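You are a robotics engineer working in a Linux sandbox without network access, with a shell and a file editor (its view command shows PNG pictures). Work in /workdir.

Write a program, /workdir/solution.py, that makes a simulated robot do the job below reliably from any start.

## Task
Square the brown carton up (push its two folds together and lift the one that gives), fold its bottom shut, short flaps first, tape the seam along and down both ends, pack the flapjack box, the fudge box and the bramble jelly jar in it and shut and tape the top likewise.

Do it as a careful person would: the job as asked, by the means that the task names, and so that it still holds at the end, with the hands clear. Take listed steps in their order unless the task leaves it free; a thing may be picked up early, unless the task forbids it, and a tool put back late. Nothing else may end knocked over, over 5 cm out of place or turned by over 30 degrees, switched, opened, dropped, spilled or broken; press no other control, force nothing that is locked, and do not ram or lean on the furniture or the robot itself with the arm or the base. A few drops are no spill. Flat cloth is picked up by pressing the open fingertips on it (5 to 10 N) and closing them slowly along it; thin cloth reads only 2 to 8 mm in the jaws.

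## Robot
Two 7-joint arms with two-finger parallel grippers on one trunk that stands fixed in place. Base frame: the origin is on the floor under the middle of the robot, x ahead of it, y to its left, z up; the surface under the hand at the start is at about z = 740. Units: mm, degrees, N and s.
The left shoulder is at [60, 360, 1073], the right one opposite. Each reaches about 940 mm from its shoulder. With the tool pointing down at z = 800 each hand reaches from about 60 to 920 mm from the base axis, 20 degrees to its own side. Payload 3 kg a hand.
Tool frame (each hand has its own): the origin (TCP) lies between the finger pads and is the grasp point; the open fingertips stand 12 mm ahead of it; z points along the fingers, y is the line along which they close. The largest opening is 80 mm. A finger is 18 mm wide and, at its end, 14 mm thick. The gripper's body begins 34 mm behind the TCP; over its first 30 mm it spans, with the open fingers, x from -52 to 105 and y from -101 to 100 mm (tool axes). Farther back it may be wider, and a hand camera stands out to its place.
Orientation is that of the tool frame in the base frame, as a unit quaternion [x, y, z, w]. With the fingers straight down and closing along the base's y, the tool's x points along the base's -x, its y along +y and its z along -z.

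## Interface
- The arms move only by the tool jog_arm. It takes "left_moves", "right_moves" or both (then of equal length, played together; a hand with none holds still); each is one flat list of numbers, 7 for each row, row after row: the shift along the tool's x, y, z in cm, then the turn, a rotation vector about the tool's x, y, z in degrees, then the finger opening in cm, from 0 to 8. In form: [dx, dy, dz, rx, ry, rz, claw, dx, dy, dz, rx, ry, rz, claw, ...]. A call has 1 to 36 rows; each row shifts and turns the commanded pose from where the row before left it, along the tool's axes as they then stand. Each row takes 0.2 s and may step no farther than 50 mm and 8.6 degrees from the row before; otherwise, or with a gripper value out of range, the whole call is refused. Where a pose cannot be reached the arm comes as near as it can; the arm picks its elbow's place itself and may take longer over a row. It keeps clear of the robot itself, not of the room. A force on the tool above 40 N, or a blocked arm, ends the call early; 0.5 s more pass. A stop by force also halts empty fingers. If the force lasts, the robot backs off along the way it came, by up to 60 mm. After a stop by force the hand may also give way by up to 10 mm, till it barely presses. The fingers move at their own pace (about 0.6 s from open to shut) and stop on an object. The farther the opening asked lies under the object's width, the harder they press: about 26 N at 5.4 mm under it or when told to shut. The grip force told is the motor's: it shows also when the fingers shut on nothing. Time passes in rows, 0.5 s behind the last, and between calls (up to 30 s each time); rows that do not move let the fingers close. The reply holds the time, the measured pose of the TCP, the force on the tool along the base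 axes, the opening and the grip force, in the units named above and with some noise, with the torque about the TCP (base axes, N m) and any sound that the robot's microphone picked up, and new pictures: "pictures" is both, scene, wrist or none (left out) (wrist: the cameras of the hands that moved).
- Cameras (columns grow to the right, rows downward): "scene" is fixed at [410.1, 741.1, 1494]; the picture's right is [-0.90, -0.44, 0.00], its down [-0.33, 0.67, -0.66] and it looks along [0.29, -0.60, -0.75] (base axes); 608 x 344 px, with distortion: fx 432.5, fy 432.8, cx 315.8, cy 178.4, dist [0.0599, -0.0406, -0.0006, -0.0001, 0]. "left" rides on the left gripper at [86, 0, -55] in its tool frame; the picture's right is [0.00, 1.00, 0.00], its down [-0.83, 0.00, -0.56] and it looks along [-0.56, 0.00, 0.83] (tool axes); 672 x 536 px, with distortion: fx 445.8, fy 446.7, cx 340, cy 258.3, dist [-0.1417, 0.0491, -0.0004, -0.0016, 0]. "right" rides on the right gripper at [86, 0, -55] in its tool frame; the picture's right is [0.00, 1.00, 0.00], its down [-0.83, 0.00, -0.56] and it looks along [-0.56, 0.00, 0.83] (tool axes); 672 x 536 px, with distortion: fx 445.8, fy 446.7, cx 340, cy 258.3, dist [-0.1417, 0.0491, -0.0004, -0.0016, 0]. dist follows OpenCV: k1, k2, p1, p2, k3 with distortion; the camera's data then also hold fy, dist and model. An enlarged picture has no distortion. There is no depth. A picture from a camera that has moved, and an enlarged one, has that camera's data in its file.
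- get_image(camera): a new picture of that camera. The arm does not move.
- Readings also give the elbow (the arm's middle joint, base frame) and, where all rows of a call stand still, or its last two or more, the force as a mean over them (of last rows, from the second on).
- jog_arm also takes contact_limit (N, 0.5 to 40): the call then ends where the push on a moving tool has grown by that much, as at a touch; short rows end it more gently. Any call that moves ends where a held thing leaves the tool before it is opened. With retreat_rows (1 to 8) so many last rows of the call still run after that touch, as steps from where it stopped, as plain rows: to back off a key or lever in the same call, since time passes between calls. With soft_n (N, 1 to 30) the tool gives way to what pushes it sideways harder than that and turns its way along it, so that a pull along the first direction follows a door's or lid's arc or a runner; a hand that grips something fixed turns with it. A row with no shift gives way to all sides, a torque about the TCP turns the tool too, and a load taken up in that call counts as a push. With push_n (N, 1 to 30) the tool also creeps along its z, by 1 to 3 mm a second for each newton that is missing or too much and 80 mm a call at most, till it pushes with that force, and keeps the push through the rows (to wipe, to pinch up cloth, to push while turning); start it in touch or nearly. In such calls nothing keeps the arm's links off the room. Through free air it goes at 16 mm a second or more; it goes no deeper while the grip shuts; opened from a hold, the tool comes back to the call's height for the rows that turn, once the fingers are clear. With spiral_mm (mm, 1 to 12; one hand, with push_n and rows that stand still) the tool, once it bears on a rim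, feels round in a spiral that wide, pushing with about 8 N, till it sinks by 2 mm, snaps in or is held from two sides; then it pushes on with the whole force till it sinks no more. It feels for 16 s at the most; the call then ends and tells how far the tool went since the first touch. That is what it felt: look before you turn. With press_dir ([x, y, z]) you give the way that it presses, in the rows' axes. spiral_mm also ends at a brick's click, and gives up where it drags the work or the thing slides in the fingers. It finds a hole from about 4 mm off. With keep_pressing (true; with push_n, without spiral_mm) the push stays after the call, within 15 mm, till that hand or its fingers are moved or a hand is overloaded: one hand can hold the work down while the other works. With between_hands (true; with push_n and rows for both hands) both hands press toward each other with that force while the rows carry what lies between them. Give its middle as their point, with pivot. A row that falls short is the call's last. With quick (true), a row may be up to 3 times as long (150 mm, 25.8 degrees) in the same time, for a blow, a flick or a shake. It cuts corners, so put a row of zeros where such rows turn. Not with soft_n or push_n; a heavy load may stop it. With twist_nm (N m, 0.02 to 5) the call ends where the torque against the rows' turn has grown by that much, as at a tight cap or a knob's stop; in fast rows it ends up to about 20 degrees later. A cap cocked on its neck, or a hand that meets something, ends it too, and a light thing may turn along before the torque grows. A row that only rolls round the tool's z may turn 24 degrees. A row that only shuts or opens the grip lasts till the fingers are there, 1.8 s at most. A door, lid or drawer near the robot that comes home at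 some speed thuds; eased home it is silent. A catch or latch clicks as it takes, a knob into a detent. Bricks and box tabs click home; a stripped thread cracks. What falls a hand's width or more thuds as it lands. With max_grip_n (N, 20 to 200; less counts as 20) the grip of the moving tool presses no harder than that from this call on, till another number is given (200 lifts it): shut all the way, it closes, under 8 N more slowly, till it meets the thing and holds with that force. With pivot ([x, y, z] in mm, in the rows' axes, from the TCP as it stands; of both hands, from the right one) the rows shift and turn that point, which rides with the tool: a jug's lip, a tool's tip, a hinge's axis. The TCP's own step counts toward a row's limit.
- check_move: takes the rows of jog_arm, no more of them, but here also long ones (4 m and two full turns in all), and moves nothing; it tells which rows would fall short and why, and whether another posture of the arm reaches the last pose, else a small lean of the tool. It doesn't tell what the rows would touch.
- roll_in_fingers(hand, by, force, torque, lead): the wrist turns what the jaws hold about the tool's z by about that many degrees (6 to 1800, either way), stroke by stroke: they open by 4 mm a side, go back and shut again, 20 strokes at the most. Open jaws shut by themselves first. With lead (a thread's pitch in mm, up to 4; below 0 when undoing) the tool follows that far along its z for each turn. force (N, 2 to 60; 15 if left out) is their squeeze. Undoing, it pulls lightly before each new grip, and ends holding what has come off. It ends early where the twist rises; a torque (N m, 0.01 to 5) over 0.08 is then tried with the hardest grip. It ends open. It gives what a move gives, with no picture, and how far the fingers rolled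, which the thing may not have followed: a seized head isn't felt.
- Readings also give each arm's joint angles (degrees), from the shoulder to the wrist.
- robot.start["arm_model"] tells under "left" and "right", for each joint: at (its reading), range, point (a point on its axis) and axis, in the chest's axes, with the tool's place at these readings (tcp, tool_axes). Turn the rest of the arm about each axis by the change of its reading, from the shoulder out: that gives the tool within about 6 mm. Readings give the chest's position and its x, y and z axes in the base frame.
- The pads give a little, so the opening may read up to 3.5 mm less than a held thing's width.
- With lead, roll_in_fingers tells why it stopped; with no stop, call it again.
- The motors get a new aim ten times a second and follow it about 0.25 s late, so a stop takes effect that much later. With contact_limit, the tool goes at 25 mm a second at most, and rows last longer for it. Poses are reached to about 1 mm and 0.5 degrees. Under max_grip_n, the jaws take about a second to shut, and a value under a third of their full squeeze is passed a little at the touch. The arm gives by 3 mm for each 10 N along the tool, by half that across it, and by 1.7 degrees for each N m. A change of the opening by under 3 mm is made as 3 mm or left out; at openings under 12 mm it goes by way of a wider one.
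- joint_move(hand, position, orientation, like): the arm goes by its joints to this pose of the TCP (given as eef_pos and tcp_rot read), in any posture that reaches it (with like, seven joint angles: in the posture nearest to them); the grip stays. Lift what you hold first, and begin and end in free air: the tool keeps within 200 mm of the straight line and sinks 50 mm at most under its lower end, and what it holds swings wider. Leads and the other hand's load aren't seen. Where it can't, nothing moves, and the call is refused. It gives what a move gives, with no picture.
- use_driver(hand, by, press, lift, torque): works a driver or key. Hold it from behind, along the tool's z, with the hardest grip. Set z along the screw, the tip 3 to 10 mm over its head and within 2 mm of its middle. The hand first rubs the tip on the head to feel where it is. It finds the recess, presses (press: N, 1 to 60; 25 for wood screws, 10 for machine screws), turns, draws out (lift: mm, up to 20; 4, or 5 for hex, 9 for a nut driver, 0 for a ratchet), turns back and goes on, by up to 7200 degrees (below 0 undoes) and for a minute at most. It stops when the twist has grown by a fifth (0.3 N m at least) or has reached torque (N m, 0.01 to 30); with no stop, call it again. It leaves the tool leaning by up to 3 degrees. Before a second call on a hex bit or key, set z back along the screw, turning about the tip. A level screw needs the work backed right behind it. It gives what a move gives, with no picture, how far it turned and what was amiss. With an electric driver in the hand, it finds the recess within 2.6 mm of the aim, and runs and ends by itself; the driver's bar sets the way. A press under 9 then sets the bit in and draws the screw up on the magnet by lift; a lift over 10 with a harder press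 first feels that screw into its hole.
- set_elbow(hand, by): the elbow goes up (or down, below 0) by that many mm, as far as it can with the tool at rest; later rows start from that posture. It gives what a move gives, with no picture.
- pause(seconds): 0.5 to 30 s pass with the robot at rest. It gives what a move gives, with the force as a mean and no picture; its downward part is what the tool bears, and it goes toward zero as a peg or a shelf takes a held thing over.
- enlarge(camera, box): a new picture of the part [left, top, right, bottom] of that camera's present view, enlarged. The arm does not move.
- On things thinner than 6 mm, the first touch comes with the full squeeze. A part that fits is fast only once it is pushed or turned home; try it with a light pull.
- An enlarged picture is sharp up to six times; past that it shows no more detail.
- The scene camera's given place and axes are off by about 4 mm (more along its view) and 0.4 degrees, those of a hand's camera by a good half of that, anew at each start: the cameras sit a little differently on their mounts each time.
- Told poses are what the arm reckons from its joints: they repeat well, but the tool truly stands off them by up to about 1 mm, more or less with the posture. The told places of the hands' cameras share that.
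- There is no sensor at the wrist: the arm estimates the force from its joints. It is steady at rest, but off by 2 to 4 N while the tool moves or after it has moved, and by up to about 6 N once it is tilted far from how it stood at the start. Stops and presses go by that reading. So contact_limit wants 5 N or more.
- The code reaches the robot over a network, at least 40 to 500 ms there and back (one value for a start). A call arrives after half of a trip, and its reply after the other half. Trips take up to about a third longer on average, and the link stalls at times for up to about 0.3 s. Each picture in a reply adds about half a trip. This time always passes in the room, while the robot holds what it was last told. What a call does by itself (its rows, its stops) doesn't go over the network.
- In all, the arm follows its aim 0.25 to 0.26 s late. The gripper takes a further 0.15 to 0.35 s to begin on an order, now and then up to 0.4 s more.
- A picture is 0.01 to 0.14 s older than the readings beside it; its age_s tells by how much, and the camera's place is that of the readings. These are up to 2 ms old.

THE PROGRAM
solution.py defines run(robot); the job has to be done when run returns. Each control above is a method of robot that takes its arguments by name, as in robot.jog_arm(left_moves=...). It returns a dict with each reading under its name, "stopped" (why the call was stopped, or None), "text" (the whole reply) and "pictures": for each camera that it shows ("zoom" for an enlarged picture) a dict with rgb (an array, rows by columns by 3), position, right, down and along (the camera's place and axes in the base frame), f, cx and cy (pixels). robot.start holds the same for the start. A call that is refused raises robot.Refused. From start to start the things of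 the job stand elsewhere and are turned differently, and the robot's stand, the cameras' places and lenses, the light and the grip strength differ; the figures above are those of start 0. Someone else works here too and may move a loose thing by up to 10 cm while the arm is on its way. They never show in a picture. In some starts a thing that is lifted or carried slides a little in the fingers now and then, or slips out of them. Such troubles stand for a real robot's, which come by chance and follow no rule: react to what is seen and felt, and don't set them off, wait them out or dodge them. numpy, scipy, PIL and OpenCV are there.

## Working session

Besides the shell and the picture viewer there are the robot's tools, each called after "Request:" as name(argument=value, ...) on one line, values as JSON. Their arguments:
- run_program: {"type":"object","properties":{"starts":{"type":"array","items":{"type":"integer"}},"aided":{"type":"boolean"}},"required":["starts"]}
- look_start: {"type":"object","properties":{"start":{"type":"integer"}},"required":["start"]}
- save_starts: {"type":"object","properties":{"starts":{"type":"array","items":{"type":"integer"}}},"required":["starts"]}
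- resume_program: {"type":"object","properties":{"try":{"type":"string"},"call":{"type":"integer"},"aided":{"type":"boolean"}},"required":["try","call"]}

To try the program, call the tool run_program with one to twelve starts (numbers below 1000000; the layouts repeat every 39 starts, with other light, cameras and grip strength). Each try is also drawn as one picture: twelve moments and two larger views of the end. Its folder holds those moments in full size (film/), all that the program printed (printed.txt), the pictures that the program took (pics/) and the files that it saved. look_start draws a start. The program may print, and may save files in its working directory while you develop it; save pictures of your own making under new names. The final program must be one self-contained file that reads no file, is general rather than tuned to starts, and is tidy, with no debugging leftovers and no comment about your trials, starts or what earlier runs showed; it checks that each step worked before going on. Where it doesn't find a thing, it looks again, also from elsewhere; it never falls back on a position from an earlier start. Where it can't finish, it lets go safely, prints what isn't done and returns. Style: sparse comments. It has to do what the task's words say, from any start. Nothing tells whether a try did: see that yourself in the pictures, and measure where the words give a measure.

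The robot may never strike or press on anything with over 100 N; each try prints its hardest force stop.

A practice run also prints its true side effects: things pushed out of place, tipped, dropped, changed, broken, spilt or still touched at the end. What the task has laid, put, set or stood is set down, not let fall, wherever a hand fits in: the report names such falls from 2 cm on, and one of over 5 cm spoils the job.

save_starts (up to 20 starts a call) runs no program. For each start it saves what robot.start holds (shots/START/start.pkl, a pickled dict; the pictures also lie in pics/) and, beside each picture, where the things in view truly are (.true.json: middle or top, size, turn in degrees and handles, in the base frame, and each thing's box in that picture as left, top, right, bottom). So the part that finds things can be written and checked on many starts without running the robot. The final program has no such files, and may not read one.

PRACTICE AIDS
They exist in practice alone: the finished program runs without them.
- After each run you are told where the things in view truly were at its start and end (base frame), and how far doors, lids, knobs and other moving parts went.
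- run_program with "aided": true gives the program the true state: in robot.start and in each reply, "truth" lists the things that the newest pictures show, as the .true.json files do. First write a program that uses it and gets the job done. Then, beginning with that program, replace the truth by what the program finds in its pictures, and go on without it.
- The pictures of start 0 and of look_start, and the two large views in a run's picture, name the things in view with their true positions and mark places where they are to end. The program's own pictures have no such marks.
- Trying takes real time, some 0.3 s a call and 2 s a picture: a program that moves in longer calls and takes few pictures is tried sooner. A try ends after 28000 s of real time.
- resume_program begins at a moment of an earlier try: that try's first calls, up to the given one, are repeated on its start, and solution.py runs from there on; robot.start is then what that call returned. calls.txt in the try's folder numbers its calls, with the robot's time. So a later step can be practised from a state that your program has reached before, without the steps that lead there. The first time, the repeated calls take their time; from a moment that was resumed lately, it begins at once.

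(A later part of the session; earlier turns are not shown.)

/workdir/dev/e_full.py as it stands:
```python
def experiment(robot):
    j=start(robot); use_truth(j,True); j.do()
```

```bash
cd /workdir; cp dev/e_full.py dev/e.py; wc -l src/*.py dev/*.py
```

```text
  156 src/10_geom.py
  129 src/20_arm.py
  158 src/30_bot.py
  102 src/35_things.py
  569 src/50_job.py
   46 dev/cam.py
   64 dev/dry.py
    2 dev/e.py
   21 dev/e1.py
    2 dev/e_full.py
  127 dev/hook.py
   36 dev/kin.py
   42 dev/lib0.py
  109 dev/lib1.py
   16 dev/montage.py
   90 dev/plan.py
   23 dev/sv.py
 1692 total
```

```bash
cd /workdir; cat src/10_geom.py src/20_arm.py
```

```text
"""Square a carton up, shut and tape its bottom, pack three goods, shut and tape its top."""
import collections
import itertools
from functools import partial

import cv2
import numpy as np
from scipy.optimize import least_squares
from scipy.spatial.transform import Rotation

X, Y, Z = np.eye(3)
ORIGIN = np.eye(4)
HANDS = ('left', 'right')
SIDE = {'left': 1, 'right': -1}
OTHER = {'left': 'right', 'right': 'left'}
inv = np.linalg.inv


class Trouble(Exception):
    pass


class Dropped(Trouble):
    pass


class NoWay(Trouble):
    pass


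# Geometry. A pose is a 4 x 4 matrix; lengths are in mm, angles in degrees.

def vec(*a):
    return np.array(a, float)


def sin(a):
    return np.sin(np.radians(a))


def cos(a):
    return np.cos(np.radians(a))


def unit(v):
    return np.asarray(v, float) / np.linalg.norm(v)


def wrap(a, period=360):
    return (a + period / 2) % period - period / 2


def pose(p=(0, 0, 0), R=np.eye(3)):
    T = ORIGIN.copy()
    T[:3, :3], T[:3, 3] = R, p
    return T


def shift(*p):
    return pose(np.hstack(p))


def turn(axis, angle):
    return pose(R=cv2.Rodrigues(axis * np.radians(angle))[0])


def facing(z, x):
    z = unit(z)
    x = unit(x - z * (z @ x))
    return pose(R=np.column_stack([x, np.cross(z, x), z]))


def planar(x, y, yaw, z=0):
    return shift(x, y, z) @ turn(Z, yaw)


def yaw_of(T):
    return np.degrees(np.arctan2(T[1, 0], T[0, 0]))


def apply(T, P):
    return np.asarray(P, float) @ T[:3, :3].T + T[:3, 3]


def rotvec(A, B):
    return cv2.Rodrigues(A[:3, :3].T @ B[:3, :3])[0].ravel()


def blend(A, B, t):
    return pose(A[:3, 3] + t * (B[:3, 3] - A[:3, 3]), A[:3, :3] @ cv2.Rodrigues(t * rotvec(A, B))[0])


def raised(T, z):
    T = T.copy()
    T[2, 3] = z
    return T


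def corners(lo, hi):
    return np.array(list(itertools.product(*zip(lo, hi))), float)


def dense(paths, step, swing):
    """Cuts paths of equal length into steps together; also gives each step's leg."""
    out, legs = {h: [p[0]] for h, p in paths.items()}, [0]
    for k in range(1, len(next(iter(paths.values())))):
        n = max(max(np.linalg.norm(p[k][:3, 3] - p[k - 1][:3, 3]) / step,
                    np.degrees(np.linalg.norm(rotvec(p[k - 1], p[k]))) / swing) for p in paths.values())
        n = max(1, int(np.ceil(n)))
        legs += [k] * n
        for h, p in paths.items():
            out[h] += [blend(p[k - 1], p[k], i / n) for i in range(1, n + 1)]
    return out, legs


class Box:
    def __init__(self, T, lo, hi):
        self.pose, self.lo, self.hi = T, vec(*lo), vec(*hi)

    def corners(self):
        return apply(self.pose, corners(self.lo, self.hi))

    def beyond(self, P):
        return np.maximum(self.lo[:, None] - P, P - self.hi[:, None])

    def distance(self, P):
        back = self.pose[:3, :3].T
        d = self.beyond(back @ P.reshape(-1, 3).T - back @ self.pose[:3, 3:])
        return (np.sqrt((np.maximum(d, 0) ** 2).sum(0)) + np.minimum(d.max(0), 0)).reshape(P.shape[:-1])

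    def points(self, step):
        ticks = [np.linspace(a, b, int((b - a) / step) + 2) for a, b in zip(self.lo, self.hi)]
        P = apply(self.pose, np.stack(np.meshgrid(*ticks), -1).reshape(-1, 3))
        return P[np.abs(self.distance(P)) < step / 4]


class Can(Box):
    def __init__(self, T, radius, bottom, top):
        super().__init__(T, (-radius, -radius, bottom), (radius, radius, top))

    def corners(self):
        r = self.hi[0]
        return apply(self.pose, [(r * cos(a), r * sin(a), z) for z in (self.lo[2], self.hi[2]) for a in range(0, 360, 12)])

    def beyond(self, P):
        return np.stack([np.hypot(P[0], P[1]) - self.hi[0], super().beyond(P)[2]])


def margin(points, path, solids):
    """How near the points come to the solids while they ride along the path."""
    P = np.array([apply(T, points) for T in dense({0: path}, 20, 12)[0][0]])
    return min([s.distance(P).min() for s in solids], default=np.inf)


def apart(A, B):
    return np.linalg.norm(A[:2, 3] - B[:2, 3]) + 2.5 * abs(wrap(yaw_of(A) - yaw_of(B)))

# The arms: kinematics, and the choice of a posture that keeps the links off the room.

LINKS = np.array([turn(X, twist) @ shift(a, 0, d) for a, d, twist in (
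    (0, 0, 0), (0, 0, -90), (0, 316, 90), (82.5, 0, 90), (-82.5, 384, -90), (0, 0, 90), (88, 0, 90))])
SIGNS = {'left': vec(-1, 1, -1, -1, -1, -1, -1), 'right': vec(1, 1, 1, -1, 1, -1, 1)}
ZERO = vec(0, 0, 0, 0, 0, 180, 0)
LOWEST, HIGHEST = vec(-164, -99, -164, 6, -164, -33, -209), vec(164, 99, 164, 174, 164, 179, 119)
FLANGE = 207
# Balls round the links: link, centre, radius.
BALLS = np.array([
    (1, 0, -120, 0, 62), (1, 0, -170, 0, 62), (2, 0, 0, -100, 62), (2, 0, 0, -55, 57), (2, 82, 60, 0, 56),
    (2, 82, 20, 0, 56), (3, 0, 0, 20, 56), (3, 0, 0, 60, 56), (3, -82, 95, 0, 58), (3, -82, 55, 0, 56),
    (4, 0, 0, -220, 56), (4, 0, 50, -180, 46), (4, 0, 80, -130, 36), (4, 0, 85, -70, 40), (4, 0, 82, 0, 52),
    (4, 0, 30, 0, 52), (5, 0, 0, 9, 52), (5, 88, 35, 0, 48), (5, 88, -15, 0, 48), (5, 45, 0, 0, 50)], float)
# Balls in the tool frame.
HAND_BALLS = [(0, 0, -130, 48), (0, 0, -165, 46), (0, -62, -128, 26), (0, 90, -115, 15), (88, 0, -64, 20), (-41, 0, -62, 18)]
HAND_BALLS += [(0, y, z, 21) for y in range(-80, 81, 40) for z in (-54, -88)]
FINGER_BALLS = [(0, y, -3, 15) for y in (-45, 0, 45)]
SEEDS = np.array([(a, b, c, 100, e, 70, -45) for a in (-70, -35, 0, 35, 70, 100) for b in (-25, 25, 60)
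                  for c in range(-90, 91, 30) for e in (0, 80, -80)], float)
DETOURS = np.random.default_rng(0).normal(size=(50, 7)) * np.linspace(0, 1, 50)[:, None] * [40, 40, 40, 40, 30, 30, 0]


class Arm:
    def __init__(self, hand, shoulder):
        self.sign, self.shoulder = SIGNS[hand], shoulder
        self.carry([])

    def carry(self, load):
        self.loaded = bool(load)
        balls = np.vstack([BALLS] + [(6, -x, -y, z + FLANGE, r) for x, y, z, r in HAND_BALLS + load + FINGER_BALLS])
        self.centres = np.column_stack([np.kron(np.arange(7) == link, (x, y, z, 1)) for link, x, y, z, _ in balls])
        self.radii = balls[:, 4]

    def frames(self, Q):
        Q = np.radians(np.atleast_2d(Q) * self.sign + ZERO)
        T = np.tile(LINKS, (len(Q), 1, 1, 1))
        c, s, x, y = np.cos(Q)[..., None], np.sin(Q)[..., None], LINKS[..., 0], LINKS[..., 1]
        T[..., 0], T[..., 1] = c * x + s * y, c * y - s * x
        T[:, 0, :3, 3] += self.shoulder
        for j in range(1, 7):
            T[:, j] = T[:, j - 1] @ T[:, j]
        return T

    def tool(self, q):
        return self.frames(q)[0, 6] @ shift(0, 0, FLANGE) @ turn(Z, 180)

    def solve(self, Q, goal, rounds=3):
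        """Least joint motion from each posture to the goal, as the robot does it in a jog."""
        Q = np.array(np.atleast_2d(Q), float)
        for k in range(rounds + 1):
            T = self.frames(Q)
            tcp = T[:, 6, :3, 3] + FLANGE * T[:, 6, :3, 2]
            R = T[:, 6, :3, :3] * [-1, -1, 1]
            e = np.c_[(goal[:3, 3] - tcp) / 1000, Rotation.from_matrix(goal[:3, :3] @ R.transpose(0, 2, 1)).as_rotvec()]
            if k == rounds:
                return Q, 1000 * np.linalg.norm(e[:, :3], axis=1) + np.degrees(np.linalg.norm(e[:, 3:], axis=1))
            axes = T[:, :, :3, 2] * self.sign[:, None]
            Jt = np.concatenate([np.cross(axes, tcp[:, None] - T[:, :, :3, 3]) / 1000, axes], 2)
            d = (Jt @ np.linalg.solve(Jt.transpose(0, 2, 1) @ Jt + 2e-5 * np.eye(6), e[..., None]))[..., 0]
            Q += np.degrees(d * np.minimum(1, .35 / (np.abs(d).max(1, keepdims=True) + 1e-9)))

    def balls(self, Q):
        P = (self.frames(Q).transpose(0, 2, 1, 3).reshape(-1, 4, 28) @ self.centres).transpose(0, 2, 1)
        return P * np.c_[np.ones((len(self.radii), 3)), self.radii]

    def postures(self, goal):
        Q, miss = self.solve(SEEDS, goal, 14)
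        middle = (LOWEST + HIGHEST) / 2
        Q = wrap(Q - middle) + middle
        Q = Q[(miss < .5) & (slack(Q) > .1)]
        return Q[np.unique(np.round(Q / 12), axis=0, return_index=True)[1]]

    def clearance(self, Q, boxes, count=None):
        P = self.balls(Q)[:, :count]
        centres = P[..., :3].copy()
        return (np.min([b.distance(centres) for b in boxes], 0) - P[..., 3]).min(1)

    def follow(self, Q, path, boxes, count=len(BALLS)):
        """How well the path goes from each posture (1 is at ease, under 0 fails), and the joints at its corners."""
        worst, track = np.ones(len(Q)), [Q]
        poses, legs = dense({0: path}, 60, 12)
        for T, leg in zip(poses[0], legs):
            Q, alive = Q.copy(), worst > 0
            if alive.any():
                after, miss = self.solve(Q[alive], T)
                worst[alive] = np.min([worst[alive], self.clearance(after, boxes, count) / 30, slack(after), (after[:, 3] - 22) / 15,
                                       (45 - np.abs(after - Q[alive]).max(1)) / 15, np.where(miss > 1, -miss, 1)], 0)
                Q[alive] = after
            track[leg:] = [Q]
        return worst, np.stack(track, 1)

    def route(self, start, end, boxes):
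        """A swing from posture to posture, straight or by way of a third: its score, stops and course."""
        vias = (start + end) / 2 + DETOURS
        for vias in (vias[:1], vias[slack(vias) > .2]):
            if len(vias):
                course = np.concatenate([np.linspace(start, vias, 7, axis=1)[:, 1:], np.linspace(vias, end, 7, axis=1)[:, 1:]], 1)
                score = np.minimum(1, self.clearance(course.reshape(-1, 7), boxes).reshape(len(vias), -1).min(1) / 20)
                k = np.argmax(score - np.linalg.norm(vias - (start + end) / 2, axis=1) / 400)
                found = score[k], [end] if len(vias) == 1 else [vias[k], end], np.vstack([start, course[k]])
                if score[k] > .6:
                    break
        return found

    def courses(self, path, boxes):
        """The scores and joints of the postures in which the path goes, the best first."""
        score, track = self.follow(self.postures(path[0]), path, boxes)
        return [(score[i], track[i]) for i in np.argsort(-score) if score[i] > 0]


def hand_parts(opening):
    parts = [Box(ORIGIN, (-20, -101, -108), (20, 101, -34)), Box(ORIGIN, (-52, -16, -80), (-20, 16, -45)),
             Box(shift(88, 0, -64) @ turn(Y, -34), (-16, -14, -12), (16, 14, 9))]
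    for T in (shift(0, opening / 2, 0), turn(Z, 180) @ shift(0, opening / 2, 0)):
        parts += [Box(T, (-9, 0, -6), (9, 14, 12)), Box(T, (-10, 0, -14), (10, 20, -6)), Box(T, (-11, 0, -34), (11, 26, -14))]
    return parts


def gap_between(A, B):
    """Least distance of two arms' balls, the fingers left out, moment by moment."""
    A, B = A[..., :-len(FINGER_BALLS), None, :], B[..., None, :-len(FINGER_BALLS), :]
    return (np.sqrt(sum((A[..., k] - B[..., k]) ** 2 for k in range(3))) - A[..., 3] - B[..., 3]).min((-1, -2))


def slack(Q):
    return (np.minimum(Q - LOWEST, HIGHEST - Q) / [20, 20, 20, 8, 20, 20, 20]).min(-1)
```

```bash
cd /workdir; cat src/30_bot.py src/35_things.py
```

```text
# How an arm gets to a path: by a jog, or by swings to postures; with its balls while coming and along the path.
Way = collections.namedtuple('Way', 'score cost swings coming along')


class Bot:
    """The robot's controls in terms of poses in the base frame."""

    def __init__(self, robot):
        self.robot, self.now = robot, robot.start
        self.arm = {h: Arm(h, vec(60, 360 * SIDE[h], 1073)) for h in HANDS}
        self.aim = {h: self.measured(h) for h in HANDS}
        self.opening = {h: self.width(h) for h in HANDS}
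        self.bias = {h: np.zeros(3) for h in HANDS}

    def call(self, name, **args):
        reply = getattr(self.robot, name)(**args)
        if 'left_eef_pos' in reply:
            self.now = reply
        return reply

    def measured(self, h):
        return pose(self.now[h + '_eef_pos'], Rotation.from_quat(self.now[h + '_tcp_rot']).as_matrix())

    def width(self, h):
        return self.now[h + '_gripper_width']

    def joints(self, h):
        return vec(*self.now[h + '_joint angles'])

    def force(self, h):
        return vec(*self.now[h + '_contact_force']) - self.bias[h]

    def wait(self, seconds):
        self.call('pause', seconds=float(seconds))

    def tare(self):
        self.bias = {h: vec(*self.now[h + '_contact_force']) for h in HANDS}

    def move(self, paths, grip=None, step=45, swing=8, **options):
        """Plays the paths together. False if a touch that was asked for ended it early."""
        self.opening.update(grip or {})
        count = max(len(p) for p in paths.values())
        paths = {h: [self.aim[h]] + list(p) + [p[-1]] * (count - len(p)) for h, p in paths.items()}
        poses, legs = dense(paths, step, swing)
        for first in range(0, len(legs) - 1, 36):
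            last = min(first + 36, len(legs) - 1)
            rows = {h + '_moves': [float(v) for A, B in zip(p[first:last], p[first + 1:last + 1])
                                   for v in (*apply(inv(A), B[:3, 3]) / 10, *np.degrees(rotvec(A, B)),
                                             min(8, self.opening[h] / 10))] for h, p in poses.items()}
            reply = self.call('jog_arm', **rows, **options)
            short = any('out of reach' in key for key in reply)
            for h, p in poses.items():
                self.aim[h] = self.measured(h) if reply['stopped'] or short else p[last]
            if short:
                raise Trouble('a hand did not reach its place')
            if 'as much as was asked' in (reply['stopped'] or ''):
                return False
            self.check(reply)
        return True

    def go(self, h, *path, grip=None, **options):
        return self.move({h: path}, None if grip is None else {h: grip}, **options)

    def ways(self, h, path, boxes, lasting):
        arm, here, found = self.arm[h], self.joints(h), []
        if path is None:
            return [Way(1, 0, [], arm.balls([here, here]), arm.balls(here))]
        first, coming = arm.follow(here[None], [blend(self.aim[h], path[0], t) for t in np.linspace(0, 1, 10)], boxes, None)
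        if first[0] > 0:
            score, track = arm.follow(coming[:, -1], path, lasting)
            found.append(Way(min(score[0], 2 * first[0]), 0, [], arm.balls(coming[0]), arm.balls(track[0])))
        courses = [(score, .1 + np.linalg.norm(track[0] - here) / 1400, track) for score, track in arm.courses(path, lasting)]
        for score, cost, track in sorted(courses, key=lambda c: 2 * c[1] - c[0])[::1 + len(courses) // 10]:
            clear, stops, course = arm.route(here, track[0], boxes)
            found.append(Way(min(score, clear), cost * len(stops), stops, arm.balls(course), arm.balls(track)))
        return [w for w in found if w.score > 0]

    def ease(self, plan, grip, furniture, near):
        """How well a plan would go once the arms were at its start."""
        free, options = self.freedom(plan, grip, near), []
        for h, path in plan.items():
            courses = self.arm[h].courses(path, furniture + near) if free > 0 else []
            if not courses:
                return 0
            options.append([(score, self.arm[h].balls(track)) for score, track in courses[::1 + len(courses) // 10]])
        if len(plan) == 1:
            return min(free, options[0][0][0])
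        n, best = min(len(path) for path in plan.values()), 0
        for (a, A), (b, B) in itertools.product(*options):
            if min(a, b) > best:
                best = max(best, min(a, b, gap_between(A[:n], B[:n]).min() / 35))
        return min(free, best)

    def choose(self, plan, boxes, lasting):
        """The score of a plan (a path for one hand or both), and the hands' ways to it in the order in which they go."""
        best = -np.inf, 0, None
        for a, b in itertools.product(*[self.ways(h, plan.get(h), boxes, lasting) for h in HANDS]):
            if min(a.score, b.score) - a.cost - b.cost > best[0]:
                n = min(len(a.along), len(b.along)) if len(plan) == 2 else None
                coming = [min(gap_between(p.coming[1:], q.coming[0]).min(), gap_between(p.coming[-1], q.coming[1:]).min())
                          for p, q in ((a, b), (b, a))]
                score = min(a.score, b.score, gap_between(a.along[:n], b.along[:n]).min() / 35, max(coming) / 25)
                if score > 0 and score - a.cost - b.cost > best[0]:
                    best = score - a.cost - b.cost, score, list(zip(HANDS, (a, b)))[::1 if coming[0] >= coming[1] else -1]
        return best[1:]

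    def ready(self, plans, grip, furniture, near, touched=(), moved=()):
        """Takes the first plan that goes easily, else the best, and brings the hands to its start. Gives its number.
        On the plan itself the hands may come to what is `touched`, and what is `moved` is out of the way."""
        tried, lasting = [], [*furniture, *near, *touched]
        for plan in plans:
            free = self.freedom(plan, grip, near)
            score, order = self.choose(plan, [*lasting, *moved], lasting) if free > 0 else (0, None)
            tried.append((min(score, free), order))
            if tried[-1][0] > .55:
                break
        k = int(np.argmax([score for score, _ in tried]))
        (score, order), plan = tried[k], plans[k]
        self.note('ready', k, [round(float(t[0]), 2) for t in tried], order and [(h[0], *[ii(q) for q in w.swings]) for h, w in order if h in plan])
        if score <= 0:
            raise NoWay('the arms have no way to their next move')
        for h, way in order:
            if h in plan:
                self.opening[h] = grip.get(h, self.opening[h])
                for joints in way.swings:
                    self.swing_to(h, plan[h][0] if joints is way.swings[-1] else self.arm[h].tool(joints), joints)
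                if not way.swings:
                    self.go(h, plan[h][0])
        return k

    def freedom(self, plan, grip, near):
        """How well the hands themselves keep off the near things."""
        return min(margin(np.vstack([part.points(12) for part in hand_parts(grip.get(h, self.opening[h]))]), path, near) / 8
                   for h, path in plan.items()) if near else 1

    def swing_to(self, h, T, joints, splits=2):
        """A swing that the robot refuses is made in halves."""
        try:
            reply = self.call('joint_move', hand=h, position=T[:3, 3].tolist(), like=joints.tolist(),
                              orientation=Rotation.from_matrix(T[:3, :3]).as_quat().tolist())
        except self.robot.Refused as refusal:
            self.note('refused', str(refusal)[:300])
            if not splits:
                raise Trouble('the %s arm found no way to its next move' % h) from None
            halfway = (self.joints(h) + joints) / 2
            self.swing_to(h, self.arm[h].tool(halfway), halfway, splits - 1)
            return self.swing_to(h, T, joints, splits - 1)
        self.aim[h] = self.measured(h) if reply['stopped'] else T
        self.check(reply)

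    def check(self, reply):
        if reply['stopped']:
            raise (Dropped if 'left the tool' in reply['stopped'] else Trouble)('a move was ' + reply['stopped'].split(';')[0])

    def note(self, *a):
        pass


# The things. A thing's pose lies on the board under its middle; its form holds what else is to be found about it.

# The carton: inner half length and half width, half heights of the walls, flap length, card thickness.
LENGTH, WIDTH, LONG_WALL, SHORT_WALL, FLAP, CARD = 115, 80, 50.5, 47, 80, 3.5
# The angles of the long and the short flaps.
OPEN, SPREAD, TUCKED, AJAR, SHUT = (0, 0), (-60, 0), (-60, 64), (44, 88), (90, 90)
BOARD_LEVEL, BOARD_SIZE = 752, (340, 800, 12)


class Thing:
    pose, form, doubt, slopes = None, (), (), (25, 45)

    def parts(self, T, form):
        raise NotImplementedError

    def solids(self):
        return [] if self.pose is None else self.parts(self.pose, self.form)


class Board(Thing):
    name, colour, height, range = 'packing board', 'blue', 0, 500

    def parts(self, T, form):
        x, y, z = BOARD_SIZE
        return [Box(T, (-x / 2, -y / 2, -z), (x / 2, y / 2, 0))]


class Flat(Thing):
    """The carton as it comes; its pose is under the crease between the two walls that lie below."""
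    name, colour, height, range = 'flat carton', 'brown', 0, 450

    def parts(self, T, form):
        x = LONG_WALL + FLAP
        return [Box(T, (-x, -2 * WIDTH, 0), (x, 2 * LENGTH, 2 * CARD))]


class Carton(Thing):
    """Its form: the shear, then the angles of the flaps that are up (or far, while it lies)."""
    name, colour, range, slopes = 'carton', 'brown', 400, (48, 35)

    def becomes(self, up, down=None, lying=False):
        self.up, self.down, self.lying = up, down or self.down, lying
        self.height = LENGTH + CARD if lying else LONG_WALL + (CARD if self.down == SHUT else FLAP)
        self.form = (self.form[0] if len(self.form) else 0, *up, *up)
        self.doubt = (4, *[.1 if angle >= 88 else 2 if angle == 0 else 10 for angle in up + up])

    @property
    def frame(self):
        return self.pose @ shift(0, 0, self.height)

    def parts(self, T, form):
        shear, walls, ups, downs = form[0], [], [], []
        T = T @ shift(0, 0, self.height) @ (turn(Y, 90) @ turn(Z, -shear) if self.lying else ORIGIN)
        for k, angle in enumerate(form[1:]):
            side = T @ turn(Z, 180 * (k // 2))
            if k % 2:
                wall, half, high = side @ planar(LENGTH, 0, shear - 90), WIDTH, SHORT_WALL
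            else:
                wall, half, high = side @ shift(-WIDTH * sin(shear), WIDTH * cos(shear), 0), LENGTH, LONG_WALL
            walls.append(Box(wall, (-half, 0, -high), (half, CARD, high)))
            for flaps, end, a in ((ups, wall, angle), (downs, wall @ turn(Y, 180), self.down[k % 2])):
                flaps.append(Box(end @ shift(0, 0, high) @ turn(X, a), (3 - half, 0, 0), (half - 3, CARD, FLAP)))
        return walls + ups + downs

    def solids(self):
        x, y, z = LENGTH + CARD, WIDTH + CARD, LONG_WALL + FLAP
        if self.lying:
            return [Box(self.frame, (-z, -y, -x), (z, y, x))]
        return [Box(self.frame, (-x, -y, -self.height), (x, y, LONG_WALL + CARD))] + super().solids()[4:8]


class Gun(Thing):
    name, colour, height, range = 'tape gun', 'orange', 29, 320

    def parts(self, T, form):
        T = T @ shift(0, 0, self.height)
        return [Can(T @ shift(35, 10, 0), 52.5, -24, 24), Box(T, (-153, -28, -15), (-25, -6, 15)),
                Can(T @ shift(141.5, -50.5, 0), 12, -26, 26)]


class Good(Thing):
    """Its form: its two tilts and how much higher it stands."""
    form, doubt, range = (0, 0, 0), (.3, .3, .3), 260

    def __init__(self, name, colour, *size):
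        self.name, self.colour, self.size, self.height = name, colour, vec(*size), size[2] / 2

    def middle(self, T, form):
        return T @ shift(0, 0, self.height + form[2]) @ turn(X, form[0]) @ turn(Y, form[1])

    def parts(self, T, form):
        return [Box(self.middle(T, form), -self.size / 2, self.size / 2)]


class Jar(Good):
    def parts(self, T, form):
        return [Can(self.middle(T, form), self.size[0] / 2, -self.height, self.height)]

    @property
    def lying(self):
        return self.form[1] > 45
```

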